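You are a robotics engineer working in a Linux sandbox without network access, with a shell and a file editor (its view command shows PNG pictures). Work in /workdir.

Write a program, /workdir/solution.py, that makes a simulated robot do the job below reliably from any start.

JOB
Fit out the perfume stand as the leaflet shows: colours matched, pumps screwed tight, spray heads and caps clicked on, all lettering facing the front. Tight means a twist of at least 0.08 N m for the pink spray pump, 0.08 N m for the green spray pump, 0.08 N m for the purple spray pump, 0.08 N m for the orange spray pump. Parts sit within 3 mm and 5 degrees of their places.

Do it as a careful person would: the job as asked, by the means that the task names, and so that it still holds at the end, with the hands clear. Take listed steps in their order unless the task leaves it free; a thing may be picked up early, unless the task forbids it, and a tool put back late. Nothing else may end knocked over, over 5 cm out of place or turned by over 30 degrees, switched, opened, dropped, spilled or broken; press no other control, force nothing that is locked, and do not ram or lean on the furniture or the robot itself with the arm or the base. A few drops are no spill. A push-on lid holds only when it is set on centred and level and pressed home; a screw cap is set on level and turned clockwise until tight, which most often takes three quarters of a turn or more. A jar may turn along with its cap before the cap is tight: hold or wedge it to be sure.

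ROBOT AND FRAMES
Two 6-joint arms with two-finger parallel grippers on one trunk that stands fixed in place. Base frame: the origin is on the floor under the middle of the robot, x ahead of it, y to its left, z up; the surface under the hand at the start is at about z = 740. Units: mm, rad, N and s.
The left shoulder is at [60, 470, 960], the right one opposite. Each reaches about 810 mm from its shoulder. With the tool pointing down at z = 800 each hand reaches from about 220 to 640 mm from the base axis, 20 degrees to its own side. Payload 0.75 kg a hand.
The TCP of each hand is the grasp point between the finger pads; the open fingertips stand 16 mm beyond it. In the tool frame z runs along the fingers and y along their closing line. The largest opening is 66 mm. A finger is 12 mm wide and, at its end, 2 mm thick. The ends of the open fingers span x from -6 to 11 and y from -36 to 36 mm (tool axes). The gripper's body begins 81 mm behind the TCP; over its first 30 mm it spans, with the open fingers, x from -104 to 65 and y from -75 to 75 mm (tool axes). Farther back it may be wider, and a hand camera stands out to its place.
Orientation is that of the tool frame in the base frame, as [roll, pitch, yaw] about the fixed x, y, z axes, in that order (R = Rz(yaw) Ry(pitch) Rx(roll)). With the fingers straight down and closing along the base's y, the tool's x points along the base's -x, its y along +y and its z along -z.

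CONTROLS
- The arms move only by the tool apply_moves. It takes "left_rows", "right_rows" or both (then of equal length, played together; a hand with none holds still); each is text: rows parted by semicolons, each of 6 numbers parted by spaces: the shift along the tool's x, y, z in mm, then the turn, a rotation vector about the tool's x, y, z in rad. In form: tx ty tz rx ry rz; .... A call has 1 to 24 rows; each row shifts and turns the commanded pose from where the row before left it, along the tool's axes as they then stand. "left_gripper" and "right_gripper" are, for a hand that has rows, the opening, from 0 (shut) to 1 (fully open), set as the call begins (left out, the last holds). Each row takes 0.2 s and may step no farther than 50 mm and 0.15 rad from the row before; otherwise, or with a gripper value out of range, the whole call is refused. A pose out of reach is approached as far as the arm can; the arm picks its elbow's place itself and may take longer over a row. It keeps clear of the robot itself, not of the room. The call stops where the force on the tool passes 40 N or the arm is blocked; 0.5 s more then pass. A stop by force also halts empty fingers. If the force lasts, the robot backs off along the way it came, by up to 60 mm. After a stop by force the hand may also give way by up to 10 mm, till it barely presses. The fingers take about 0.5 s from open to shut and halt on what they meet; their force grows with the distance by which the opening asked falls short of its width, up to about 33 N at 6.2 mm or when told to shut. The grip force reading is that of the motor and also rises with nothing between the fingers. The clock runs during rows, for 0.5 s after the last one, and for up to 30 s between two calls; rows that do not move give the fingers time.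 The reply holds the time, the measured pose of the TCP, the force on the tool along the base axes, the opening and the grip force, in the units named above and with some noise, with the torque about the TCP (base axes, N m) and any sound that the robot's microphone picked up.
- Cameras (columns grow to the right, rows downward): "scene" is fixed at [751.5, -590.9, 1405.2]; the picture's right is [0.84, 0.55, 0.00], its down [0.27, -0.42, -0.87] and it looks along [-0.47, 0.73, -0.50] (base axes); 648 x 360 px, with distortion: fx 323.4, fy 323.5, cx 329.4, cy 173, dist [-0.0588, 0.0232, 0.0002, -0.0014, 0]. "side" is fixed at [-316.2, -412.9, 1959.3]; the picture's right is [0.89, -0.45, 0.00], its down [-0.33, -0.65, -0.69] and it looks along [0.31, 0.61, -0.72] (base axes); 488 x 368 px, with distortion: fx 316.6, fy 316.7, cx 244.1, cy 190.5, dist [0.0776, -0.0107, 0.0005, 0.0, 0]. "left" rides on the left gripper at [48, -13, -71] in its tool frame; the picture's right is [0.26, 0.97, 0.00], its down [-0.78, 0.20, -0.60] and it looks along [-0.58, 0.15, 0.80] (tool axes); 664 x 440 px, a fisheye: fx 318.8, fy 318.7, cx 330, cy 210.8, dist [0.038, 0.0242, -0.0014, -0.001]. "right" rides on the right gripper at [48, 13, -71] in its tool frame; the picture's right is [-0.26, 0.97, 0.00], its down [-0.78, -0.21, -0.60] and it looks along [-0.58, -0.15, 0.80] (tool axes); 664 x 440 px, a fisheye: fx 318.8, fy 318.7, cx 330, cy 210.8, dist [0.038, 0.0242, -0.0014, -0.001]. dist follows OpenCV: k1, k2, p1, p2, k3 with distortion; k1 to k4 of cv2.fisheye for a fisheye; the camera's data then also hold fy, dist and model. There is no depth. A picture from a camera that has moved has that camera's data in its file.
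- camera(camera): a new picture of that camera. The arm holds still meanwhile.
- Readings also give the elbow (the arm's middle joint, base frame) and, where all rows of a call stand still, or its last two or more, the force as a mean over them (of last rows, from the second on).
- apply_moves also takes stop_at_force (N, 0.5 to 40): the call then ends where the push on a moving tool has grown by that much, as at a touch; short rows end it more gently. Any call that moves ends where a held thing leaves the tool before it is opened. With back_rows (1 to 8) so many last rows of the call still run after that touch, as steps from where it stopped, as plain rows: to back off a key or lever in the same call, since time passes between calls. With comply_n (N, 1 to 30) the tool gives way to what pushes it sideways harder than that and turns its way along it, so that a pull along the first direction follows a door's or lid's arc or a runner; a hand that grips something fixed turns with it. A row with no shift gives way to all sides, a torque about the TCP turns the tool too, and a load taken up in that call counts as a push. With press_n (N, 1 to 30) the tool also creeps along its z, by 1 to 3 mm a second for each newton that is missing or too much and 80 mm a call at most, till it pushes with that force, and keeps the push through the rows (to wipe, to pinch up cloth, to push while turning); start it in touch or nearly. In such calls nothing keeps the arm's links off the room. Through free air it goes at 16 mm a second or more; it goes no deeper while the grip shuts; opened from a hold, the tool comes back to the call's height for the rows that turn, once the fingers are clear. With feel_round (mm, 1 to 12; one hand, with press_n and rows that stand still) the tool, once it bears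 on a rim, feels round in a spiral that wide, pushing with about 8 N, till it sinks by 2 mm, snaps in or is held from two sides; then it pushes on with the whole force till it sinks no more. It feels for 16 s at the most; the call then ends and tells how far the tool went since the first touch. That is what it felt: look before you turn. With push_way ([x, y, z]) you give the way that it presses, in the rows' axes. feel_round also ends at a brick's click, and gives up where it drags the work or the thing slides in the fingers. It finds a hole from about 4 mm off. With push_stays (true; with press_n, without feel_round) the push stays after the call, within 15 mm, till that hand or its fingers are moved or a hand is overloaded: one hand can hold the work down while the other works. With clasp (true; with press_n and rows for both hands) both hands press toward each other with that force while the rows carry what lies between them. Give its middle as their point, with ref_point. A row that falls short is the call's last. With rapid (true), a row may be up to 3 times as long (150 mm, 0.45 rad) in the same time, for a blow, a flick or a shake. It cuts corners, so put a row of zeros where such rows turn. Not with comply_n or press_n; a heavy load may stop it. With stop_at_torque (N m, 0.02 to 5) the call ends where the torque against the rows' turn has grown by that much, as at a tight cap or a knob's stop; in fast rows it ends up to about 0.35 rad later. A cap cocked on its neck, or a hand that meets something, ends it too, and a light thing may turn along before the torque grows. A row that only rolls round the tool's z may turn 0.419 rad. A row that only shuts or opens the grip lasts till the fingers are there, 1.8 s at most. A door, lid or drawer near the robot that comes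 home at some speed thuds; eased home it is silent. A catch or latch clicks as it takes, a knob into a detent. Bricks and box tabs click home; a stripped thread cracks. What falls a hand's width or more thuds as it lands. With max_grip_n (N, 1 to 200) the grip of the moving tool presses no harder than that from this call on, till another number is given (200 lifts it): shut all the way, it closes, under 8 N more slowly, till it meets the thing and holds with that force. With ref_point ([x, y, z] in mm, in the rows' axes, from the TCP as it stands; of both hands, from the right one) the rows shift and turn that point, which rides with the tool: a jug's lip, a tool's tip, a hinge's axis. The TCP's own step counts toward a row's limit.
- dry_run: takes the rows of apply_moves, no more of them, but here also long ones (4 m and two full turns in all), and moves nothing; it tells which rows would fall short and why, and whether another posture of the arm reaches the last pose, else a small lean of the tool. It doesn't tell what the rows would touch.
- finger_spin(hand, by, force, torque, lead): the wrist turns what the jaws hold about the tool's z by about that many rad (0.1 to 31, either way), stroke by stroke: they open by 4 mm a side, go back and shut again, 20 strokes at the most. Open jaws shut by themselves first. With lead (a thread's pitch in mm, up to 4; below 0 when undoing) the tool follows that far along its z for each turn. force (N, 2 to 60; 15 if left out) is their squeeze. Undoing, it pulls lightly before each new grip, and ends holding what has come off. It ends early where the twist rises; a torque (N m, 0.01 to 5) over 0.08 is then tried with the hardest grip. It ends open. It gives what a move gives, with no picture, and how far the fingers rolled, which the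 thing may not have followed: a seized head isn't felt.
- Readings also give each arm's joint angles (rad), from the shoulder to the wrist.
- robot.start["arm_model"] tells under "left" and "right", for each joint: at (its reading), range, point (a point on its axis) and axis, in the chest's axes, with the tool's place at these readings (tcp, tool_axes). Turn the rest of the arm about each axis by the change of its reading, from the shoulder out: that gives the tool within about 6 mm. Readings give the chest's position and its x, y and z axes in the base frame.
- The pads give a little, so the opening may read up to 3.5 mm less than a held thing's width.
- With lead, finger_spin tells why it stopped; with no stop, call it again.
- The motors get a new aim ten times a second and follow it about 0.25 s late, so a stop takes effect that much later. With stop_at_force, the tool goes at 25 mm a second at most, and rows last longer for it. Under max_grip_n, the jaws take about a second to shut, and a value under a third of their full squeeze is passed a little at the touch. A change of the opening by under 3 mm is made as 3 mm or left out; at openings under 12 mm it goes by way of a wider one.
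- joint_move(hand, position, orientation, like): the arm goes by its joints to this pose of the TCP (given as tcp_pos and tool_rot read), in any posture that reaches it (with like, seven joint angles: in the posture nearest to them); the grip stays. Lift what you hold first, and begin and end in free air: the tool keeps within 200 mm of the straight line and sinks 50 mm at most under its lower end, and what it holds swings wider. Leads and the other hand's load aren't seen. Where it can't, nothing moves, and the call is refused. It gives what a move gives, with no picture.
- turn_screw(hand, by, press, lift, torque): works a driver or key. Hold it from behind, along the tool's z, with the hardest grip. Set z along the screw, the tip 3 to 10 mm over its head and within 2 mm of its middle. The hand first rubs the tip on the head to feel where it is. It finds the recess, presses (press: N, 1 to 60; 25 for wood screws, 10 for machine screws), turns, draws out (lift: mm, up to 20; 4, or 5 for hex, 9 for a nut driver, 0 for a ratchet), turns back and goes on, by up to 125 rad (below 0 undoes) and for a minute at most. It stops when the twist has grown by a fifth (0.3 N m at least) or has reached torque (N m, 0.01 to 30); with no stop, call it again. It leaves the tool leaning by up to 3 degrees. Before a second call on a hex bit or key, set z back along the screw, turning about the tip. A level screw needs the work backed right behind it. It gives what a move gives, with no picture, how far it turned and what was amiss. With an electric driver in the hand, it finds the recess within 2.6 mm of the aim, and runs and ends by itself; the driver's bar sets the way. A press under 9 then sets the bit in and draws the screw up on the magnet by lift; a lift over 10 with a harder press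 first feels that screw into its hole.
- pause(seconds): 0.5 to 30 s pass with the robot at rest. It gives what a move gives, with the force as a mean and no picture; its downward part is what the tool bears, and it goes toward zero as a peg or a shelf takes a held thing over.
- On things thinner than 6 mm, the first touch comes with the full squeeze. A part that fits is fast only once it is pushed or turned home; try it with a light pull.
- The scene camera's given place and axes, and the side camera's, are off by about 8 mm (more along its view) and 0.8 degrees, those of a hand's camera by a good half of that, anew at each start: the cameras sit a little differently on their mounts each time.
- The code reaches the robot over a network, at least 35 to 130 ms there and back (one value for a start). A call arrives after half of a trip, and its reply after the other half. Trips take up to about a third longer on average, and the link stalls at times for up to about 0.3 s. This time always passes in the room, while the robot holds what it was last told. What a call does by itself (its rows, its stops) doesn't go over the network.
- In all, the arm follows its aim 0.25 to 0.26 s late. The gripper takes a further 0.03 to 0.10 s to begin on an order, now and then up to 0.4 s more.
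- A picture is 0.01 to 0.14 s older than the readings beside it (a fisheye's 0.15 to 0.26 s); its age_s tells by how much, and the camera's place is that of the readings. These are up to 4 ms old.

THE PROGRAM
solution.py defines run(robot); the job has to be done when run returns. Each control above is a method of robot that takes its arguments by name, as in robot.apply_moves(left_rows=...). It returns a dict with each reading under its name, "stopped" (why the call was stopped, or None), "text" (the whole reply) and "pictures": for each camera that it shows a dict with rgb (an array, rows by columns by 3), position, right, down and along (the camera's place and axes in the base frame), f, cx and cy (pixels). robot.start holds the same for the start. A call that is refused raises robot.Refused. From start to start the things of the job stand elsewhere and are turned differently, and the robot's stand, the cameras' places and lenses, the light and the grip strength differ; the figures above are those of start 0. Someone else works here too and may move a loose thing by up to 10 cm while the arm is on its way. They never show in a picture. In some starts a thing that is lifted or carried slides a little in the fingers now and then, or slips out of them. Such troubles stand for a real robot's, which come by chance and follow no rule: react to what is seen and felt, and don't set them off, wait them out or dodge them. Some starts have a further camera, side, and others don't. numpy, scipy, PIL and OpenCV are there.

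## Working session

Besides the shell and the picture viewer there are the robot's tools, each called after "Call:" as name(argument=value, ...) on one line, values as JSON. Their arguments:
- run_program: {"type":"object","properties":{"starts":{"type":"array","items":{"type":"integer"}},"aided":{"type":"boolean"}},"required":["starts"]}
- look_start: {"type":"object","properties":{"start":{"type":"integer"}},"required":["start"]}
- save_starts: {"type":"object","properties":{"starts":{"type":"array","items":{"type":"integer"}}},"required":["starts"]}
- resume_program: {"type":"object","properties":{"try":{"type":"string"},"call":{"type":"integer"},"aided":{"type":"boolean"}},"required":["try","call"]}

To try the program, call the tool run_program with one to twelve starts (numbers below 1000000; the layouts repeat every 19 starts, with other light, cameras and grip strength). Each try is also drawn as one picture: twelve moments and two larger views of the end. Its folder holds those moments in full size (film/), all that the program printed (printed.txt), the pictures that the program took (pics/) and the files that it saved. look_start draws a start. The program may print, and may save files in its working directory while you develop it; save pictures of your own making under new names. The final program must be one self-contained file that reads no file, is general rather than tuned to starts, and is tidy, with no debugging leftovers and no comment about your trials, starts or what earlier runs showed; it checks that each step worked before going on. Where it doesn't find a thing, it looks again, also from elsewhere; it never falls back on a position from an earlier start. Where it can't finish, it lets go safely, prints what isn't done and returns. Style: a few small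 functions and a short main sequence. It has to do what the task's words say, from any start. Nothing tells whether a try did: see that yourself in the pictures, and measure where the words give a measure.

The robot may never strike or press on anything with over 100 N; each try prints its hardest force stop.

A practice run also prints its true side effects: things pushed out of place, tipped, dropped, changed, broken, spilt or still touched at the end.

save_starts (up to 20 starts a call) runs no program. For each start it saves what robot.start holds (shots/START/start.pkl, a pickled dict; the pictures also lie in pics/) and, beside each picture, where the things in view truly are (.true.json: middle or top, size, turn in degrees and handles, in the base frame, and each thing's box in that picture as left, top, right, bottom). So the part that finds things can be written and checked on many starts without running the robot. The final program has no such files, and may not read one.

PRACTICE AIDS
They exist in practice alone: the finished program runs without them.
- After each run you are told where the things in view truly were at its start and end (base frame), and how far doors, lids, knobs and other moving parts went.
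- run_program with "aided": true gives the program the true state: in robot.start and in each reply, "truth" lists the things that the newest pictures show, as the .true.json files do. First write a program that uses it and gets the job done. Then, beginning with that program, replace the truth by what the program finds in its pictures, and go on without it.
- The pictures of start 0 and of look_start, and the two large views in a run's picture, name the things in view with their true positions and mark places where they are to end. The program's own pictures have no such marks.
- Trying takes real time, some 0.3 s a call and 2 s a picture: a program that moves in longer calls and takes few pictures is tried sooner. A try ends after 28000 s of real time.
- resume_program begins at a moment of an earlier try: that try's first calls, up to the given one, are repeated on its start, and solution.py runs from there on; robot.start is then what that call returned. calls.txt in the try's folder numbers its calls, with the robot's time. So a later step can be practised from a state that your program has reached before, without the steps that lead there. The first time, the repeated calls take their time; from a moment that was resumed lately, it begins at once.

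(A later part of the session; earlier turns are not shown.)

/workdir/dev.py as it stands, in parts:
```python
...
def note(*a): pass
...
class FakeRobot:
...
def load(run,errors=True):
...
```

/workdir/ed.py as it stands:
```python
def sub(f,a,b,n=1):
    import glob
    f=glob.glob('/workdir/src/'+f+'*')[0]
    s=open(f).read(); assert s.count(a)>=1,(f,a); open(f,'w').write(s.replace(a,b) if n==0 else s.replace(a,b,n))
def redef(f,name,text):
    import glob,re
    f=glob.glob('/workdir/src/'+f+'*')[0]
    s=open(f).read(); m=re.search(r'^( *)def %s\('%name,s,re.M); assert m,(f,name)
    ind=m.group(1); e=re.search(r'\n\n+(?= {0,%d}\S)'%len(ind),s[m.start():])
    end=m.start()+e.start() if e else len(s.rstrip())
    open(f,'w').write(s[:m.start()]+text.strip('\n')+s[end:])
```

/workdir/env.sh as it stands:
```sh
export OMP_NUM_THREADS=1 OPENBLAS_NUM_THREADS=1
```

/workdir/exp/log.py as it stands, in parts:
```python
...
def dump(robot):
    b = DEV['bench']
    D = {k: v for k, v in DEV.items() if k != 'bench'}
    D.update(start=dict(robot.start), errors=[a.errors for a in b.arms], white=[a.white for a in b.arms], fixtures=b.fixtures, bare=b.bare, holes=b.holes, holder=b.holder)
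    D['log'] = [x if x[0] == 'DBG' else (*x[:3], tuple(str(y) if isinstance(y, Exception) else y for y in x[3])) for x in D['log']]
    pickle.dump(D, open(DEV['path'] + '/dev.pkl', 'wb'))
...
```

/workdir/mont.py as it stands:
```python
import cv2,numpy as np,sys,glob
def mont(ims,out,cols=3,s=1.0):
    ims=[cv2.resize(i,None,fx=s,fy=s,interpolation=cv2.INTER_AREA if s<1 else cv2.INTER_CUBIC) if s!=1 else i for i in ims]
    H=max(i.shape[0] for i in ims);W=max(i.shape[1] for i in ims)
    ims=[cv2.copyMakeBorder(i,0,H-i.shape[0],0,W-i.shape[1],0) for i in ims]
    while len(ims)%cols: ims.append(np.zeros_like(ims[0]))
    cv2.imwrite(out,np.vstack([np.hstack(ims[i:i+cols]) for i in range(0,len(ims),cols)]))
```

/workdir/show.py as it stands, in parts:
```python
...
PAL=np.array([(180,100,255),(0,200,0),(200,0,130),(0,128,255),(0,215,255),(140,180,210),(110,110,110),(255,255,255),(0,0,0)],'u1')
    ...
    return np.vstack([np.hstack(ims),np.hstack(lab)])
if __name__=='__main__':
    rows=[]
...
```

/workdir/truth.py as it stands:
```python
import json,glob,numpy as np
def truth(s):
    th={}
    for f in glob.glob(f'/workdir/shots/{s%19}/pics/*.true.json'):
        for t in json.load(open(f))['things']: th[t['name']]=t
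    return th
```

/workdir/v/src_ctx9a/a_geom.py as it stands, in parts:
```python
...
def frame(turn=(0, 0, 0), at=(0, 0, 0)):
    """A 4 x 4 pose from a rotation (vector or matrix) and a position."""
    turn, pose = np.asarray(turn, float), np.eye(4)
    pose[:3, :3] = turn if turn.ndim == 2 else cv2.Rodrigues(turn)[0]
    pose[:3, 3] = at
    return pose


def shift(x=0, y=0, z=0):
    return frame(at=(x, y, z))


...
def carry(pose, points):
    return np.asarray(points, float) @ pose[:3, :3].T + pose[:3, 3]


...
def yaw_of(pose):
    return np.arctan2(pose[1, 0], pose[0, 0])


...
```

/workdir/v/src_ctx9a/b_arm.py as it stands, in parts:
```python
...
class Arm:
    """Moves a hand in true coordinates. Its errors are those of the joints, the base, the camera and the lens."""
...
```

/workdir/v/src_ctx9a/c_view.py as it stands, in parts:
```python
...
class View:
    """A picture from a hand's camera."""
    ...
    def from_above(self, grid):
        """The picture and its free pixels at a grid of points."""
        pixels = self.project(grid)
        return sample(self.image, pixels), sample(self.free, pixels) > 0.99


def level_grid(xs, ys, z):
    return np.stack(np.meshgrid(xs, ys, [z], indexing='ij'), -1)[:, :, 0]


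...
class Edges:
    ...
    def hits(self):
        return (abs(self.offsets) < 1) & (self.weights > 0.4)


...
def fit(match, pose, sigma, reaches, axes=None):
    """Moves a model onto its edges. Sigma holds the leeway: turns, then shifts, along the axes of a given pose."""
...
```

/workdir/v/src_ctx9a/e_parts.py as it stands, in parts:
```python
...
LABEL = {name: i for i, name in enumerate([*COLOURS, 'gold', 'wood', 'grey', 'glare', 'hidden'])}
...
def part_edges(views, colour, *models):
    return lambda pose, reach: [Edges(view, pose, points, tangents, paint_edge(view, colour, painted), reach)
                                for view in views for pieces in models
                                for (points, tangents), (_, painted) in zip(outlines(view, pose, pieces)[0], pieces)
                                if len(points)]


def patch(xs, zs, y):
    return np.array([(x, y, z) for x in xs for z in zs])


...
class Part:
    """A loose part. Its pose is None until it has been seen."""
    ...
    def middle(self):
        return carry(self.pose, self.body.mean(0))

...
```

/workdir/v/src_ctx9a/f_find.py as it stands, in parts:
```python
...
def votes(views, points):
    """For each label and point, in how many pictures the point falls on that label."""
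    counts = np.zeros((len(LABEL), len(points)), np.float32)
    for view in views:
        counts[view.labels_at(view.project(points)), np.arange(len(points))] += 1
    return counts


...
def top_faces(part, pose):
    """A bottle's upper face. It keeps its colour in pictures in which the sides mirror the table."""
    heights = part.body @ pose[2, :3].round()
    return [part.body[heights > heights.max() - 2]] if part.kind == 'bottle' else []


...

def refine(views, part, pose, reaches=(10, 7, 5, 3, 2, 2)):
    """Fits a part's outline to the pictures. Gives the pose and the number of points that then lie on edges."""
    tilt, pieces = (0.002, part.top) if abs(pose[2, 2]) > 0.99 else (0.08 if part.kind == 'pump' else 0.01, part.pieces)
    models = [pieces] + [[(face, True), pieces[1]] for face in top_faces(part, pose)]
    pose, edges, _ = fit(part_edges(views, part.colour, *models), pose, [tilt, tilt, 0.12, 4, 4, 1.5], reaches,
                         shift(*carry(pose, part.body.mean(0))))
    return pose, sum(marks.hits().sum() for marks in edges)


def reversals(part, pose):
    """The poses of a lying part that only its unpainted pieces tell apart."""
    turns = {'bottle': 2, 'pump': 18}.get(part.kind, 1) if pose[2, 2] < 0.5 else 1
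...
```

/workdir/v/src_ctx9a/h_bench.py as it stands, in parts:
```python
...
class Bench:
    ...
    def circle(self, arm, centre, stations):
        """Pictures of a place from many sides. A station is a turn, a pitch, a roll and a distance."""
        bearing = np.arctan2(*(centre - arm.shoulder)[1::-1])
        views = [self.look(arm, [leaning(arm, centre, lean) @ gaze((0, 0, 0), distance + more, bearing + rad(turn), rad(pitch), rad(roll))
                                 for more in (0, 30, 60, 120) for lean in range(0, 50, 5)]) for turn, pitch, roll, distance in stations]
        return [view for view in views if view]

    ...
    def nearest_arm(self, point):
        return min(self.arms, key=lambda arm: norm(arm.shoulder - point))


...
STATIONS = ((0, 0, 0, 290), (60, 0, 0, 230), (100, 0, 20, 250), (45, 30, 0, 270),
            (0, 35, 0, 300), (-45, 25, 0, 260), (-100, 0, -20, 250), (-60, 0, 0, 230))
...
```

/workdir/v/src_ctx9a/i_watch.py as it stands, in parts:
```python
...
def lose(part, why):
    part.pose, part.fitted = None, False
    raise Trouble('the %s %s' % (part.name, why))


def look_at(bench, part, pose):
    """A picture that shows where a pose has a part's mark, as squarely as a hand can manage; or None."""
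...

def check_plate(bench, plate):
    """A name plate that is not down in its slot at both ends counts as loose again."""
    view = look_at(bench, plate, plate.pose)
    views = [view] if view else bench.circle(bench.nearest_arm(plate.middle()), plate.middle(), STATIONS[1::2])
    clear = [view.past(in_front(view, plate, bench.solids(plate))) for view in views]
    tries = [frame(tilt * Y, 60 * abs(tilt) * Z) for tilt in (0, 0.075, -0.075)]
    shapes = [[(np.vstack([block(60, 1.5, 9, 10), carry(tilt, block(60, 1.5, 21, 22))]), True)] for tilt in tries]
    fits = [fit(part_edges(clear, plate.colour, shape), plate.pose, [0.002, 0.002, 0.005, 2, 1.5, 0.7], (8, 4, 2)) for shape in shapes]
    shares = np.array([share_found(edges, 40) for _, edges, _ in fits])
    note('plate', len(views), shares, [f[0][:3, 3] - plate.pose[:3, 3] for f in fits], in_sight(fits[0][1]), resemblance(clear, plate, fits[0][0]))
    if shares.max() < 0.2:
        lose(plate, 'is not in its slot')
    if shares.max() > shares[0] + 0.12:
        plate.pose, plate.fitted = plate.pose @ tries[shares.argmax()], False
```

View /workdir/v/show.png

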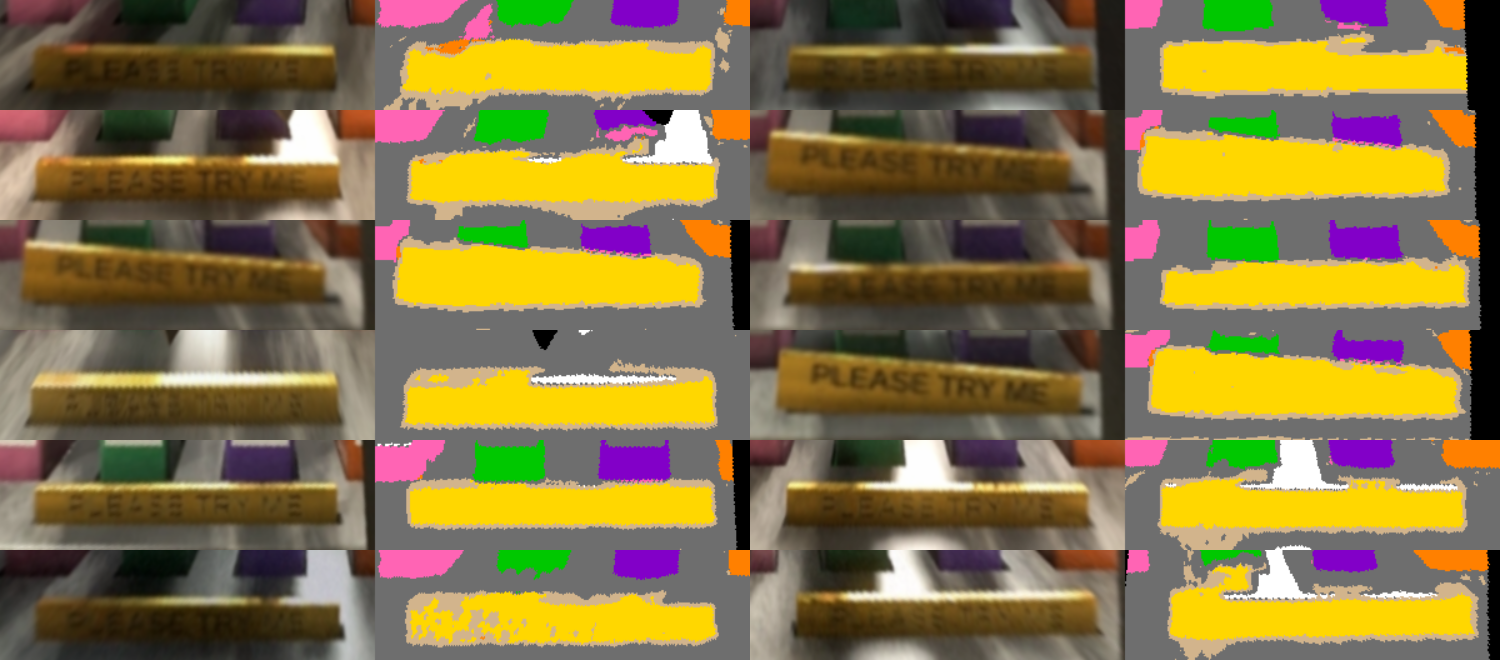

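```bash
cd /workdir && . ./env.sh && cp -r src v/src_ctx10a && cat ed.py && cat > e.py <<'E'
from ed import *
redef('i_','check_plate','''def check_plate(bench, plate):
    """A name plate whose upper edge slopes rests on the stand with one end, and counts as loose again."""
    view = look_at(bench, plate, plate.pose)
    views = [view] if view else bench.circle(bench.nearest_arm(plate.middle()), plate.middle(), STATIONS[1::2])
    counts = votes(views, carry(plate.pose, patch(range(-50, 51, 4), (13, 16, 19), 0))).sum(1)
    if counts[LABEL['gold']] + counts[LABEL['wood']] < 0.25 * counts[:-1].sum():
        lose(plate, 'is not in its slot')
    band = patch(range(-50, 51), np.arange(13, 38, 0.5), 0).reshape(101, -1, 3)

    def sharpness(slope):
        profiles = [np.log(view.from_above(carry(plate.pose @ frame(slope * Y), band))[0] + 10).mean(0) for view in views]
        return sum((np.diff(profile, axis=0) ** 2).sum() for profile in profiles)

    slope = max((0, 0.08, -0.08), key=sharpness)
    note('plate', len(views), counts / counts.sum(), [10 * sharpness(s) for s in (0, 0.08, -0.08)])
    plate.pose, plate.fitted = plate.pose @ frame(slope * Y, (-75 * slope, 0, 60 * abs(slope))), not slope
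''')
redef('f_','refine','''def refine(views, part, pose, reaches=(10, 7, 5, 3, 2, 2)):
    """Fits a part's outline to the pictures. Gives the pose and the number of points that then lie on edges."""
    tilt, pieces = (0.002, part.top) if abs(pose[2, 2]) > 0.99 else (0.08 if part.kind == 'pump' else 0.01, part.pieces)
    match = part_edges(views, part.colour, pieces, *[[(face, True), pieces[1]] for face in top_faces(part, pose)])
    leeway = [tilt, tilt, 0.12, 4, 4, 1.5]
    pose, edges, _ = fit(match, pose, leeway, reaches, shift(*carry(pose, part.body.mean(0))))
    if part.kind == 'plate':  # Its ends are too short to draw it lengthwise from afar.
        slid = max((pose @ shift(x) for x in range(-16, 17, 2)), key=lambda pose: sum(e.weights @ e.hits() for e in match(pose, 2)))
        pose, edges, _ = fit(match, slid, leeway, (5, 3, 2))
    return pose, sum(marks.hits().sum() for marks in edges)
''')
E
python e.py && cat > t59.py <<'E'
from dev import *
for run in sorted(glob.glob('runs/022_start*'))+sorted(glob.glob('runs/021_start*')):
    run=run.split('/')[1]
    if not os.path.exists('runs/%s/dev.pkl'%run): continue
    D=pickle.load(open('runs/%s/dev.pkl'%run,'rb'))
    ids=[(x[2],x[3][2]) for x in D['log'] if x[0]!='DBG' and x[3][0]=='locate' and x[3][1]=='gold plate']
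    keep=D['views'];arms={h:Arm(FakeRobot(D['start']),h) for h in ('left','right')}
    for a,e,w in zip(arms.values(),D['errors'],D['white']): a.errors,a.white=e,w
    for n,old in ids:
        vs=[]
        for d in keep[n-2:n]:
            a=arms[d['side']];a.joints,a.opening=d['joints'],d['opening']
            vs.append(View(a,{**d['picture'],'rgb':cv2.imdecode(d['picture']['rgb'],1)}))
        P=d['poses']['gold plate'][0];p=Part('plate','gold')
        t=[x for k,x in d['truth'].items() if 'plate' in k][0];st=[v for k,v in d['truth'].items() if 'stand' in k][0]
        rel=lambda P:(np.array(t['centre'])-carry(P,(0,0,11))-(np.array(st['centre'])-d['stand'][:3,3]+15*Z))@frame(yaw_of(P)*Z)[:3,:3]
        t0=time.time()
        print(run,n,'before',rel(P),'old',rel(shift(*old)@P),'new',rel(refine(vs,p,P)[0]),[rel(refine(vs,p,P@shift(x))[0])[0].round(1) for x in (-8,8)],round(time.time()-t0,2))
E
timeout 550 python t59.py 2>&1 | sed 's/np.float64//g'
```

```text
def sub(f,a,b,n=1):
    import glob
    f=glob.glob('/workdir/src/'+f+'*')[0]
    s=open(f).read(); assert s.count(a)>=1,(f,a); open(f,'w').write(s.replace(a,b) if n==0 else s.replace(a,b,n))
def redef(f,name,text):
    import glob,re
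    f=glob.glob('/workdir/src/'+f+'*')[0]
    s=open(f).read(); m=re.search(r'^( *)def %s\('%name,s,re.M); assert m,(f,name)
    ind=m.group(1); e=re.search(r'\n\n+(?= {0,%d}\S)'%len(ind),s[m.start():])
    end=m.start()+e.start() if e else len(s.rstrip())
    open(f,'w').write(s[:m.start()]+text.strip('\n')+s[end:])
022_start101 156 before [-4.11 -2.35 -1.4 ] old [-6.64 -1.94 -2.93] new [-2.54 -1.93 -3.12] [(1.1), (-2.5)] 0.22
022_start103 148 before [-0.95  4.75 -1.95] old [-2.13  3.75 -1.66] new [ 0.15  3.78 -1.86] [(0.1), (0.1)] 0.22
022_start104 200 before [-2.    2.53 -0.49] old [-1.11  2.72 -0.24] new [ 0.82  2.79 -0.49] [(0.9), (-1.0)] 0.21
022_start105 172 before [-12.29  -2.47  -3.  ] old [-8.72 -2.55 -2.84] new [ 4.91 -2.55 -3.06] [(8.0), (1.0)] 0.21
022_start105 178 before [-7.56  0.72  0.53] old [-7.71  0.75 -1.8 ] new [ 0.79  0.76 -2.98] [(4.0), (3.6)] 0.21
022_start105 184 before [-6.19  0.85  0.53] old [ 0.1   0.85 -2.62] new [ 4.28  0.9  -3.54] [(4.5), (4.6)] 0.21
022_start106 169 before [-0.68  4.55  0.08] old [-0.62  4.91 -0.33] new [0.04 4.39 1.81] [(-0.9), (0.1)] 0.24
022_start113 150 before [ 0.53 -1.04  1.46] old [0.85 0.55 3.11] new [1.97 0.31 4.03] [(1.7), (1.9)] 0.21
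022_start95 128 before [-0.22  1.52 -1.36] old [ 0.73  1.64 -0.53] new [ 0.76  1.69 -0.63] [(0.8), (-1.5)] 0.23
022_start96 251 before [ 0.95  0.48 -0.22] old [0.98 0.74 0.51] new [1.1  0.78 0.36] [(-1.0), (-1.0)] 0.23
022_start98 134 before [ 1.52  0.55 -0.14] old [ 0.52 -0.33  3.85] new [ 0.61 -0.67  5.  ] [(0.7), (0.7)] 0.22
022_start99 167 before [ 1.07 -1.34 -0.95] old [ 4.3  -0.64 -2.91] new [ 8.29 -0.64 -3.94] [(8.3), (10.7)] 0.2
021_start76 30 before [-0.29  1.88 -1.84] old [-0.65  2.23 -0.34] new [-0.74  1.85 -0.36] [(23.9), (10.0)] 0.25
021_start76 58 before [  1.45 -41.44 -21.31] old [  3.64 -39.99 -16.77] new [ 13.   -39.82 -16.03] [(21.0), (11.0)] 0.25
021_start77 30 before [ 1.48 -0.24  0.41] old [-0.01 -0.25 -0.04] new [ 2.66 -0.3  -0.35] [(2.7), (2.6)] 0.22
021_start77 37 before [ 1.32 -0.09 -0.  ] old [ 0.67 -0.04 -0.35] new [ 0.41  0.07 -0.9 ] [(-2.9), (0.3)] 0.2
021_start77 44 before [0.03 0.54 0.  ] old [-0.05  0.21 -0.73] new [ 0.05  0.26 -1.2 ] [(4.7), (0.1)] 0.19
021_start78 30 before [ 1.45  0.13 -0.61] old [ 1.32 -1.14  2.25] new [ 1.43 -1.21  2.47] [(1.4), (1.4)] 0.22
021_start78 37 before [-0.33 -0.15  0.  ] old [ 0.57 -0.1  -1.42] new [-11.38  -0.22  -2.14] [(-6.3), (-24.3)] 0.21
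021_start78 44 before [-0.29 -0.15 -0.  ] old [ 0.66 -0.21 -2.38] new [-13.36  -0.28  -2.96] [(0.7), (-24.3)] 0.21
021_start79 30 before [1.38 0.68 0.09] old [0.09 0.6  1.14] new [0.22 0.62 1.07] [(0.2), (0.2)] 0.2
021_start79 37 before [-0.67  0.37  0.  ] old [ 1.04  0.7  -0.85] new [-1.04  0.63 -1.17] [(1.1), (-1.0)] 0.21
021_start79 44 before [-0.67  0.37  0.  ] old [ 0.23  0.38 -0.21] new [-1.68  0.35 -0.2 ] [(-1.7), (0.6)] 0.21
021_start80 30 before [ 1.65 -2.38 -0.11] old [ 3.77 -0.92 -1.  ] new [ 3.75 -0.96 -1.41] [(3.8), (3.8)] 0.19
021_start80 37 before [1.07 0.   0.  ] old [ 2.46 -0.93 -0.43] new [ 2.38 -1.07 -0.25] [(2.4), (2.4)] 0.23
021_start80 44 before [1.01 0.   0.  ] old [ 0.65 -0.79  1.56] new [ 0.11 -0.84  0.71] [(0.1), (0.1)] 0.22
021_start82 30 before [ 0.43 -1.29  0.16] old [ 1.69 -1.3  -1.09] new [ 1.83 -1.31 -1.1 ] [(1.8), (5.9)] 0.21
021_start82 37 before [ 3.48 -0.44 -1.02] old [-0.54 -0.74 -2.34] new [ 9.71 -0.75 -2.34] [(-0.9), (9.6)] 0.22
021_start82 44 before [ 0.05 -0.07 -0.  ] old [ 0.29 -0.07 -1.  ] new [ 0.25 -0.06 -1.24] [(-1.5), (-1.6)] 0.2
021_start82 51 before [-0.65 -1.62  2.89] old [ 0.57 -0.2  -2.54] new [ 0.48 -0.2  -3.01] [(8.0), (0.6)] 0.24
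021_start86 30 before [ 1.39 -1.26 -1.81] old [ 1.05 -2.1  -0.12] new [ 0.99 -2.1  -0.34] [(22.5), (10.7)] 0.22
021_start86 37 before [1.09 0.7  0.  ] old [ 0.21  0.94 -1.73] new [ 0.43  1.08 -2.97] [(8.4), (2.4)] 0.21
021_start86 44 before [1.13 0.7  0.  ] old [ 1.66 -0.08  0.49] new [1.37 0.03 0.27] [(1.4), (1.4)] 0.23
021_start87 30 before [-0.03  4.07  1.2 ] old [0.16 4.55 0.92] new [-1.04  4.53  0.49] [(-1.1), (0.4)] 0.21
021_start87 37 before [-0.6  -0.61  0.  ] old [-0.66 -0.74 -0.98] new [-0.58 -0.82 -1.23] [(-7.7), (-0.6)] 0.22
021_start87 44 before [-0.66 -0.75 -0.98] old [-0.81 -0.65 -0.98] new [-12.75  -0.69  -1.17] [(-5.6), (-20.7)] 0.23
021_start87 51 before [-0.56 -0.61  0.  ] old [ 0.01 -0.6   2.77] new [ 0.16 -0.62  3.35] [(1.8), (0.2)] 0.2
021_start88 30 before [ 2.21 -0.6   0.97] old [ 1.95 -0.55  1.38] new [ 1.95 -0.55  0.31] [(6.6), (10.1)] 0.23
021_start88 37 before [ 1.46 -0.39  0.  ] old [ 1.92  0.01 -1.74] new [ 2.66 -0.01 -1.97] [(2.6), (-8.6)] 0.24
021_start88 45 before [-0.64  0.15  0.  ] old [ 0.64 -0.3   2.17] new [ 1.41  0.37 -1.11] [(-12.2), (-16.7)] 0.23
021_start90 30 before [-0.36  1.66 -0.69] old [0.1  1.2  1.35] new [11.97  1.23  0.86] [(20.3), (0.1)] 0.24
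021_start90 42 before [-1.73  0.77  4.  ] old [-0.62  1.43  1.69] new [-14.42   1.77  -1.95] [(-11.0), (-21.7)] 0.21
021_start90 49 before [-0.68  0.57  0.  ] old [ 0.92  0.72 -2.5 ] new [-10.71   0.76  -4.35] [(-7.7), (-8.7)] 0.22
021_start91 28 before [ 0.32  2.45 -0.55] old [-0.06  2.12 -0.9 ] new [-0.13  2.19 -1.1 ] [(0.0), (-0.1)] 0.23
021_start91 35 before [ 0.24  0.14 -0.  ] old [ 2.54  0.18 -2.14] new [ 2.47  0.24 -2.85] [(2.5), (2.5)] 0.2
021_start91 42 before [-0.76 -0.11  0.  ] old [ 1.13 -0.41 -2.87] new [-2.07 -0.36 -3.69] [(-2.1), (-2.1)] 0.2
021_start94 30 before [ 0.58 -1.51  0.27] old [1.17 1.37 0.12] new [0.96 1.06 0.95] [(1.1), (0.9)] 0.22
021_start94 37 before [-0.42 -0.15  0.  ] old [ 1.24 -0.38  0.18] new [12.9  -0.34  0.02] [(23.6), (1.2)] 0.22
021_start94 44 before [ 1.02 -0.71  0.  ] old [ 0.87 -0.46 -1.39] new [-9.13 -0.44 -2.01] [(-10.3), (-21.0)] 0.22
```

```bash
cd /workdir && . ./env.sh && cp v/src_ctx10a/f_find.py src/f_find.py && cat > t59.py <<'E'
from dev import *
from show import PAL
C=[]
for run in sorted(glob.glob('runs/022_start*'))+sorted(glob.glob('runs/021_start*')):
    run=run.split('/')[1]
    if not os.path.exists('runs/%s/dev.pkl'%run): continue
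    D=pickle.load(open('runs/%s/dev.pkl'%run,'rb'))
    ids=[(x[2],x[3][2]) for x in D['log'] if x[0]!='DBG' and x[3][0]=='locate' and x[3][1]=='gold plate']
    keep=D['views'];arms={h:Arm(FakeRobot(D['start']),h) for h in ('left','right')}
    for a,e,w in zip(arms.values(),D['errors'],D['white']): a.errors,a.white=e,w
    for n,old in ids:
        ds=keep[n-2:n];d=ds[-1]
        t=[x for k,x in d['truth'].items() if 'plate' in k][0];st=[v for k,v in d['truth'].items() if 'stand' in k][0]
        C.append((run,n,D['start'],D['errors'],D['white'],ds,np.array(t['centre'])-(np.array(st['centre'])-d['stand'][:3,3]+15*Z)))
pickle.dump(C,open('v/platecases.pkl','wb'))
E
timeout 550 python t59.py; cat > t60.py <<'E'
from dev import *
from show import PAL
def cases():
  for run,n,start,errors,white,ds,c in pickle.load(open('v/platecases.pkl','rb')):
    arms={h:Arm(FakeRobot(start),h) for h in ('left','right')};vs=[]
    for a,e,w in zip(arms.values(),errors,white): a.errors,a.white=e,w
    for d in ds:
        a=arms[d['side']];a.joints,a.opening=d['joints'],d['opening']
        vs.append(View(a,{**d['picture'],'rgb':cv2.imdecode(d['picture']['rgb'],1)}))
    yield run,n,vs,d['poses']['gold plate'][0],c
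if __name__=='__main__':
  ims=[]
  for run,n,vs,P,c in cases():
    P=refine(vs,Part('plate','gold'),P)[0]
    g=carry(P,level_grid(np.arange(-85,85,.5),np.arange(-6,6,.5),22).swapaxes(0,1))
    im=np.vstack([v.from_above(g)[0][...,::-1].astype('u1') for v in vs]+[np.zeros((3,340,3),'u1')]);im[:3,[50,290]]=(0,0,255);im[-6:,[50,290]]=(0,0,255)
    cv2.putText(im,'%s:%d'%(run[9:],n),(130,10),0,.35,(0,0,255),1);ims.append(im)
  ims+=[0*im]*(-len(ims)%4)
  cv2.imwrite('v/show.png',np.vstack([np.hstack(ims[k:k+4]) for k in range(0,len(ims),4)]))
E
timeout 500 python t60.py
```

```text
(no output)
```

View /workdir/v/show.png

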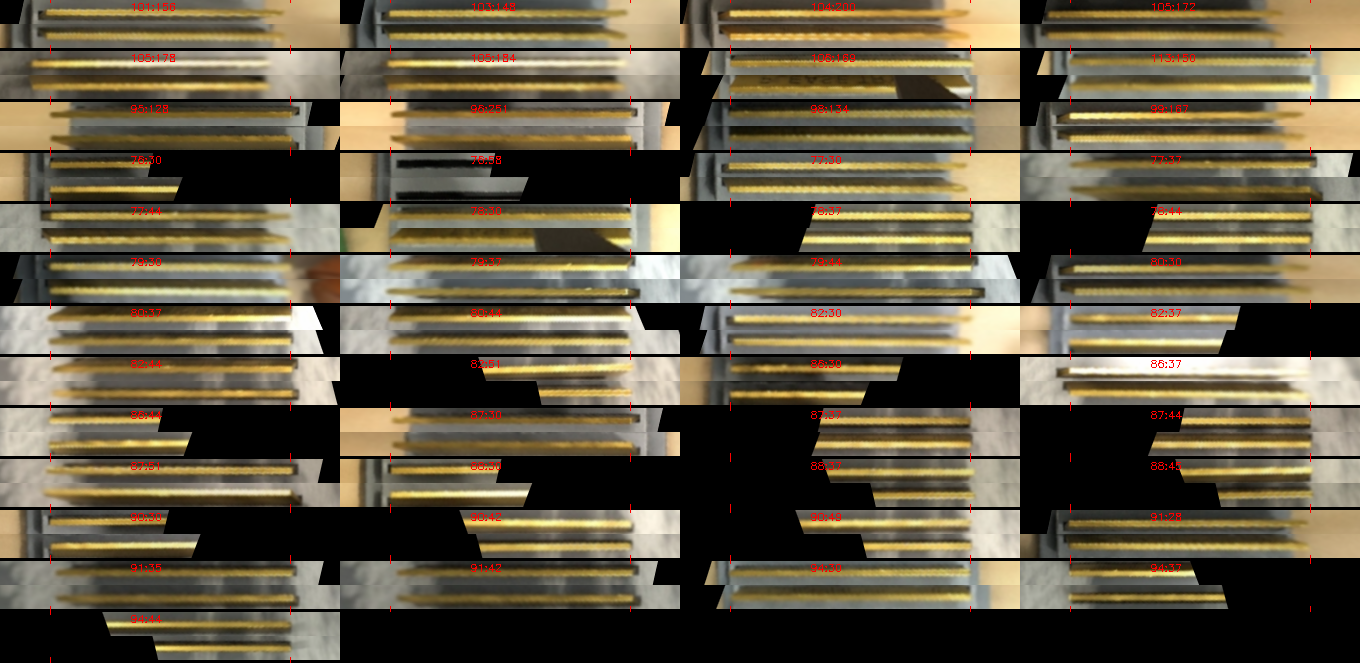

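```bash
cd /workdir && . ./env.sh && cat > t61.py <<'E'
from t60 import *
def slide(views,pose,w,gap):
    slides=np.arange(-16,16.1,0.5)
    score=np.zeros(len(slides))
    for view,end in itertools.product(views,(1,-1)):
        image,free=view.from_above(carry(pose,level_grid(slides,end*(60+np.array(gap)),22)@np.array([[1,0,0],[1,0,0],[0,0,1]])))
        g=image@w;n=len(gap)//2
        score+=free.all(1)*(g[:,:n].min(1)-g[:,n:].max(1)).clip(0)
    return slides[score.argmax()]
R=[]
for run,n,vs,P,c in cases():
    p=Part('plate','gold');P=refine(vs,p,P)[0]
    rel=lambda P:((c-carry(P,(0,0,11)))@frame(yaw_of(P)*Z)[:3,:3])[0]
    r=[rel(P)]+[rel(P@shift(slide(vs,P,w,gap))) for w in ([1,1,-1],[1,1,-2]) for gap in ([-1,1],[-4,-1,1,4],[-8,-4,-1,1,4,8])]
    print(run,n,np.array(r));R.append(r)
print(np.median(np.abs(R),0),np.percentile(np.abs(R),90,axis=0))
E
timeout 500 python t61.py
```

```text
022_start101 156 [-6.5 -4.5 -4.5 -4.5 -4.  -4.  -4. ]
022_start103 148 [-2.18 -1.68 -1.68 -1.68 -1.18 -1.18 -1.18]
022_start104 200 [-1.03 -0.53 -0.53 -0.53 -0.53 -0.53 -0.53]
022_start105 172 [-8.79  1.21  2.21  2.21  1.21  2.71  2.71]
022_start105 178 [-7.74  1.73  1.73  1.23  1.73  1.73  1.73]
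022_start105 184 [-0.39  1.1   1.1   1.1   1.1   1.1   1.1 ]
022_start106 169 [-0.12 -0.62 -0.62 -0.62 -0.12 -0.62 -0.12]
022_start113 150 [1.61 0.61 0.11 0.61 0.61 0.11 0.61]
022_start95 128 [ 0.73 -0.27  0.23 -0.27 -0.27 -0.27 -0.27]
022_start96 251 [1.05 0.55 0.55 1.05 0.55 0.55 0.55]
022_start98 134 [ 0.37 -0.13  0.37  0.37  0.87  0.87  0.37]
022_start99 167 [2.24 2.74 2.74 2.24 3.24 3.24 3.24]
021_start76 30 [-0.75 -0.75 -0.75 -0.75 -0.75 -0.75 -0.75]
021_start76 58 [ 3.41  3.41  2.91  2.91  3.91  3.41 19.41]
021_start77 30 [0.04 0.54 0.54 0.54 1.04 1.04 1.04]
021_start77 37 [ 0.46  0.46  0.96  0.46 -0.04 -0.04 -0.04]
021_start77 44 [-0.23 -0.73 -0.73 -0.73 -0.23 -0.23 -0.23]
021_start78 30 [ 1.5  1.   1.5 -0.   1.   1.   1. ]
021_start78 37 [0.62 1.12 1.12 1.62 0.62 0.62 0.62]
021_start78 44 [0.64 1.14 1.64 1.64 0.64 0.64 0.64]
021_start79 30 [0.21 0.21 0.21 0.21 0.21 0.21 0.21]
021_start79 37 [-1.05 -0.05  0.45  0.45 -0.05 -0.05 -0.05]
021_start79 44 [ 0.57  0.07  0.07  0.07 -0.43 -0.43 -0.43]
021_start80 30 [3.78 1.78 1.78 1.78 2.28 2.28 2.28]
021_start80 37 [2.53 2.53 3.03 3.03 2.53 2.53 2.53]
021_start80 44 [ 0.14 -0.36  0.14  0.14  0.14  0.14  0.14]
021_start82 30 [ 1.76  0.26 -0.24 -0.24  0.26  0.26  0.26]
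021_start82 37 [-0.61  3.39  2.89 -0.61 -0.11 -0.11 -0.11]
021_start82 44 [ 0.38 -0.62 -0.12 -0.12 -0.62 -0.62 -0.62]
021_start82 51 [ 0.03 -0.47 -0.47 -0.47 -0.47 -0.47 -0.47]
021_start86 30 [0.97 0.97 0.97 1.47 0.97 0.97 0.97]
021_start86 37 [0.95 1.45 1.45 0.95 1.45 1.45 1.45]
021_start86 44 [1.35 1.35 1.85 1.35 1.85 1.85 1.85]
021_start87 30 [ 0.29 -0.71 -0.21 -0.21 -0.71 -0.71 -0.71]
021_start87 37 [-0.58 -0.08 -0.58 -0.08 -0.58 -0.58 -0.58]
021_start87 44 [-0.76 -0.76 -0.76 -0.26 -0.76 -0.76 -0.76]
021_start87 51 [1.77 1.27 1.27 1.77 0.77 0.77 0.77]
021_start88 30 [1.96 1.46 1.96 1.96 1.96 1.96 1.96]
021_start88 37 [3.25 1.25 1.25 1.25 1.25 1.25 1.25]
021_start88 45 [ 1.4  0.9  0.4  0.4  0.4  0.4 -0.1]
021_start90 30 [0.06 0.06 0.06 0.06 0.06 0.06 0.06]
021_start90 42 [-0.41 -0.41  0.09  0.09 -0.41 -0.41 -0.41]
021_start90 49 [1.29 1.79 1.79 1.79 0.79 0.79 0.79]
021_start91 28 [-0.06  0.44  0.44  0.44  0.44  0.44  0.44]
021_start91 35 [2.47 0.97 1.47 1.47 0.97 0.97 0.97]
021_start91 42 [ 1.17 -0.33  0.17  0.67 -0.33 -0.33 -0.33]
021_start94 30 [1.14 1.14 1.64 0.64 1.14 1.64 0.64]
021_start94 37 [0.91 1.91 1.91 1.91 1.41 1.41 1.41]
021_start94 44 [0.88 1.38 1.38 1.38 0.88 0.88 0.88]
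[0.95 0.9  0.96 0.67 0.75 0.75 0.64] [3.28 2.03 2.31 2.01 2.03 2.33 2.33]
```

```bash
cd /workdir && . ./env.sh && cat > e.py <<'E'
from ed import *
sub('f_','def refine(','''def slid_lengthwise(views, pose):
    """Moves the name plate to where the yellow of its upper edge ends. Its outline hardly tells that."""
    slides, steps = np.arange(-16, 16.1, 0.5), 0
    for view, end in itertools.product(views, (1, -1)):
        image, free = view.from_above(carry(pose, np.add.outer(slides, (59 * end, 61 * end))[..., None] * X + 22 * Z))
        steps += free.all(1) * np.maximum((image[:, 0] - image[:, 1]) @ [1, 1, -2], 0)
    return pose @ shift(slides[np.argmax(steps - 0.01 * abs(slides))])


def refine(''')
sub('f_','''    return pose, sum(marks.hits().sum() for marks in edges)

''','''    return slid_lengthwise(views, pose) if part.kind == 'plate' else pose, sum(marks.hits().sum() for marks in edges)

''')
E
python e.py; grep -n -B3 -A45 'TRANSFER pink head' runs/022_start96/trace.txt | cut -c1-210 | grep -v -E ' (lead|glide) ' | head -70
```

```text
263-c432 t705 v92 grip 18.70 32.90
264-c433 t710 v92 stroke 571.51 0.37 18.40 [ 1.27  1.47 -0.46] 
265-c435 t713 v92 plan 4.20
266:c435 t713 v92 TRANSFER pink head right lean [0. 0.] False [260.  15. 740.]
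267-c441 t729 v94 locate pink head [-1.98  0.53  1.07] [-0.01  0.01  0.1 ] 1.29
271-c446 t736 v94 grip 11.90 25.20
272-c449 t740 v95 hold pink head [ 0.08 -0.25  1.4 ] [-0.06 -1.16  0.01] [0.77] 31 11.90
276-c453 t745 v95 push 2 -0.07 (1.20 1.70 11.00) 0
277-c456 t749 v95 plan 0.10
278:c456 t749 v95 TRANSFER pink head left lean [0.41 0.06] True [455.12 219.84 829.6 ]
279-c461 t761 v97 locate pink head [ 1.44 -3.14  0.91] [ 0.   -0.    0.13] 0.25
280-c461 t761 v97 TROUBLE the pink head is not where it was 
281-c475 t787 v102 identify pink head None [ 0.5 -0.5]
282-c500 t826 v114 identify pink head None [ 0.5 -0.5]
283-c500 t826 v114 TROUBLE the pink head is not to be seen 
284-c503 t832 v114 plan 1.00
285-c503 t832 v114 TRANSFER green head left lean [5.01 4.96] True [436.41 165.51 828.29]
286-c509 t844 v116 locate green head [-1.08  0.29 -0.09] [0.   0.01 1.1 ] 1.73
290-c514 t851 v116 grip 11.90 25.60
291-c519 t857 v118 hold green head [0.12 0.1  0.41] [-0.01 -0.07  0.  ] [0.4  0.3  0.27 0.29 0.29 0.26 0.08 0.34 0.05] 61 11.90
292-c519 t857 v118 stand [-0.17 -0.21  0.32] [-0.   -0.03 -0.01] 1.00 85
293-c519 t857 v118 stack green pump [0.34 0.62 0.32] 0.72 1.00 36
294-c521 t859 v119 hold green head [ 0.3   0.06 -0.08] [-0.    0.55  0.  ] [0.92] 25 11.90
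299-c526 t865 v119 TEXT None heard: snap
300-c526 t865 v119 push 9 -0.56 (1.00 -0.90 12.30) 1
301-c529 t869 v119 plan 4.50
302-c529 t869 v119 TRANSFER purple head left lean [20.   20.01] True [418.16 111.28 829.  ]
303-c533 t874 v121 locate purple head [-0.6  -0.32 -0.79] [ 0.    0.   -1.27] 1.73
307-c538 t882 v121 grip 12.20 23.50
308-c543 t888 v123 hold purple head [ 0.35  0.05 -1.2 ] [ 0.02  0.37 -0.01] [0.3  0.06 0.18 0.04 0.06 0.06 0.04 0.03 0.04] 74 11.90
309-c543 t888 v123 stand [0.26 0.1  0.18] [-0.   -0.   -0.09] 1.00 38
310-c543 t888 v123 stack purple pump [ 0.08  0.36 -0.08] 0.55 0.62 53
311-c545 t890 v124 hold purple head [-0.33 -0.22 -0.45] [ 0.04  0.04 -0.01] [0.6  0.14 0.42 0.62 0.3  0.06 0.04 0.01 0.04] 37 12.20
316-c550 t896 v124 TEXT None heard: snap
317-c550 t896 v124 push 9 -1.36 (7.50 -6.20 15.50) 2
318-c553 t900 v124 plan 2.20
319-c553 t900 v124 TRANSFER orange head left lean [15.01 14.98] True [400.8   57.39 827.87]
320-c557 t905 v126 locate orange head [-1.09 -0.36 -0.44] [ 0.    0.   -2.15] 1.74
```

```bash
cd /workdir && grep -h -E 'TRANSFER .* head' runs/022_start*/trace.txt runs/020_start*/trace.txt | cut -c1-150 | awk '{$1="";$2="";$3="";print}' | sort | awk '{print}' | head -90
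```

```text
   TRANSFER green head left lean [20. 20.] True [428.17 118.02 827.49]
   TRANSFER green head left lean [20.01 20.04] True [450.17 68.3 828.36]
   TRANSFER green head left lean [30.01 30. ] True [487.79 87.75 827.59]
   TRANSFER green head left lean [30.01 30.04] True [486.58 87.82 827.99]
   TRANSFER green head left lean [5.01 4.96] True [436.41 165.51 828.29]
   TRANSFER green head right lean [0. 0.11] True [356.32 -29. 828.29]
   TRANSFER green head right lean [0. 0.23] True [344.81 13.76 828.63]
   TRANSFER green head right lean [0.01 0.02] True [ 377.62 -106.1 829. ]
   TRANSFER green head right lean [0.01 0.13] True [332.99 -46.54 828.82]
   TRANSFER green head right lean [14.99 14.86] True [347.72 62.97 828.68]
   TRANSFER green head right lean [15. 14.98] True [347.6 63.82 828.82]
   TRANSFER green head right lean [19.99 20. ] True [394.21 63.14 828.43]
   TRANSFER green head right lean [19.99 20. ] True [394.27 63.72 828.51]
   TRANSFER green head right lean [30.01 30.05] True [481.56 23.91 829.94]
   TRANSFER orange head left lean [0.47 0.07] True [491.91 137.78 827.6 ]
   TRANSFER orange head left lean [15.01 14.98] True [400.8 57.39 827.87]
   TRANSFER orange head left lean [30. 29.95] True [356.02 171.37 827.78]
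   TRANSFER orange head left lean [30. 29.97] True [355.54 170.97 827.5 ]
   TRANSFER orange head left lean [30.01 29.99] True [424.61 179.53 828.47]
   TRANSFER orange head right lean [0. 0.03] True [300.26 -90.63 827.55]
   TRANSFER orange head right lean [0. 0.05] True [ 363.4 -142.92 827.29]
   TRANSFER orange head right lean [0. 0.07] True [259.99 -11.46 828.44]
   TRANSFER orange head right lean [0. 0.11] True [261.25 -9.52 827.89]
   TRANSFER orange head right lean [0.01 0.04] True [272.21 -64.79 829.52]
   TRANSFER orange head right lean [0.01 0.12] True [ 333.59 -160.41 828.12]
   TRANSFER orange head right lean [15. 14.98] True [470.46 -25.91 828.51]
   TRANSFER orange head right lean [15. 15.02] True [470.27 -25.57 827.69]
   TRANSFER orange head right lean [20. 19.97] True [460.5 7.9 827.29]
   TRANSFER orange head right lean [40.01 40. ] False [405. 135. 740.]
   TRANSFER pink head left lean [0.33 0.11] True [494.9 143.34 829.53]
   TRANSFER pink head left lean [0.41 0.06] True [455.12 219.84 829.6 ]
   TRANSFER pink head left lean [0.64 0.06] True [411.06 172.77 828.67]
   TRANSFER pink head left lean [0.67 0.17] True [494.51 144.01 828.7 ]
   TRANSFER pink head left lean [14.44 14.89] True [391.2 99.67 829.95]
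   TRANSFER pink head right lean [0. 0.04] True [ 430.58 -126.61 829.78]
   TRANSFER pink head right lean [0. 0.21] True [332.18 10.28 829.18]
   TRANSFER pink head right lean [0. 0.] False [260. 15. 740.]
   TRANSFER pink head right lean [0. 0.] False [280. 0. 740.]
   TRANSFER pink head right lean [0. 0.] False [285. 0. 740.]
   TRANSFER pink head right lean [0. 0.] False [285. 0. 740.]
   TRANSFER pink head right lean [10. 10.01] True [412.82 10.67 829.46]
   TRANSFER pink head right lean [10. 9.96] True [412.87 10.66 828.43]
   TRANSFER pink head right lean [15. 14.93] True [476.65 -33.32 828.77]
   TRANSFER pink head right lean [20. 19.87] True [461.77 13.35 829.29]
   TRANSFER pink head right lean [20. 20.01] True [366.52 67.1 829.11]
   TRANSFER pink head right lean [30. 29.98] True [390.88 100.24 829.8 ]
   TRANSFER pink head right lean [30. 29.9] True [390.03 99.43 830.01]
   TRANSFER pink head right lean [40. 40.] True [380.96 128.38 829.39]
   TRANSFER pink head right lean [5. 4.96] True [352.01 27.19 828.87]
   TRANSFER purple head left lean [20. 20.01] True [418.16 111.28 829. ]
   TRANSFER purple head right lean [0. 0.04] True [322.32 -39.85 829.47]
   TRANSFER purple head right lean [0. 0.04] True [324.62 -85.51 829.63]
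   TRANSFER purple head right lean [0. 0.07] True [359.83 -86.42 827.82]
   TRANSFER purple head right lean [0. 0.08] True [ 333.31 -104.09 828.44]
   TRANSFER purple head right lean [0.01 0.06] True [303.47 25.38 828.45]
   TRANSFER purple head right lean [0.01 0.15] True [303.94 26.22 828.21]
   TRANSFER purple head right lean [30. 29.99] True [478.97 31.61 828.03]
   TRANSFER purple head right lean [30. 30.04] True [374.65 117. 828.18]
   TRANSFER purple head right lean [30. 30.04] True [479.14 32.03 828.28]
   TRANSFER purple head right lean [30.01 29.97] True [444.94 63.03 827.45]
   TRANSFER purple head right lean [30.01 30. ] True [375.27 117.67 827.66]
   TRANSFER purple head right lean [40. 39.98] True [486.54 80.38 828.32]
   TRANSFER purple head right lean [41.65 39.99] True [486.31 79.35 829.05]
```

```bash
cd /workdir && . ./env.sh && sed -n 266,277p runs/022_start96/trace.txt | cut -c1-200; timeout 200 python show.py 022_start96:pink_head:35:92,93,94,95,96 022_start96:pink_head:35:97,98,99,100,101; python - <<'E'
import pickle
D=pickle.load(open('/workdir/runs/022_start96/dev.pkl','rb'))
for i in (92,94,95,96,99):
    print(i,[ (k,v) for k,v in D['views'][i]['truth'].items() if 'pink' in k and 'head' in k])
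E
```

```text
c435 t713 v92 TRANSFER pink head right lean [0. 0.] False [260.  15. 740.]
c441 t729 v94 locate pink head [-1.98  0.53  1.07] [-0.01  0.01  0.1 ] 1.29
c443 t732 v94 lead [ 1.27  1.76 16.8 ]
c444 t733 v94 glide [ -4.67  -5.43 -11.31] [-0.24  0.35  0.43]
c445 t734 v94 glide [ 0.51 -2.06 -8.39] [-0.24 -0.47 -0.05]
c446 t736 v94 grip 11.90 25.20
c449 t740 v95 hold pink head [ 0.08 -0.25  1.4 ] [-0.06 -1.16  0.01] [0.77] 31 11.90
c450 t742 v95 lead [ 0.81  1.37 16.97]
c451 t743 v95 glide [-3.15 -1.38 -8.77] [1.17 1.45 1.85]
c452 t744 v95 glide [ -2.08  -4.01 -13.42] [ 0.38 -0.87 -0.86]
c453 t745 v95 push 2 -0.07 (1.20 1.70 11.00) 0
c456 t749 v95 plan 0.10
92 [('pink spray head', {'name': 'pink spray head', 'centre': [299.0, -177.0, 755.0], 'size': [13.0, 12.0, 14.0], 'yaw': -90.0, 'tilt': 0, 'foot_top_z': [748.0, 762.0]})]
94 [('pink spray head', {'name': 'pink spray head', 'centre': [259.0, 14.0, 776.0], 'size': [13.0, 12.0, 14.0], 'yaw': -74.0, 'tilt': 0, 'foot_top_z': [769.0, 783.0]})]
95 [('pink spray head', {'name': 'pink spray head', 'centre': [259.0, 13.0, 747.0], 'size': [13.0, 12.0, 14.0], 'yaw': -74.0, 'tilt': 0, 'foot_top_z': [740.0, 754.0]})]
96 [('pink spray head', {'name': 'pink spray head', 'centre': [259.0, 13.0, 747.0], 'size': [13.0, 12.0, 14.0], 'yaw': -74.0, 'tilt': 0, 'foot_top_z': [740.0, 754.0]})]
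99 [('pink spray head', {'name': 'pink spray head', 'centre': [259.0, 13.0, 747.0], 'size': [13.0, 12.0, 14.0], 'yaw': -74.0, 'tilt': 0, 'foot_top_z': [740.0, 754.0]})]
```

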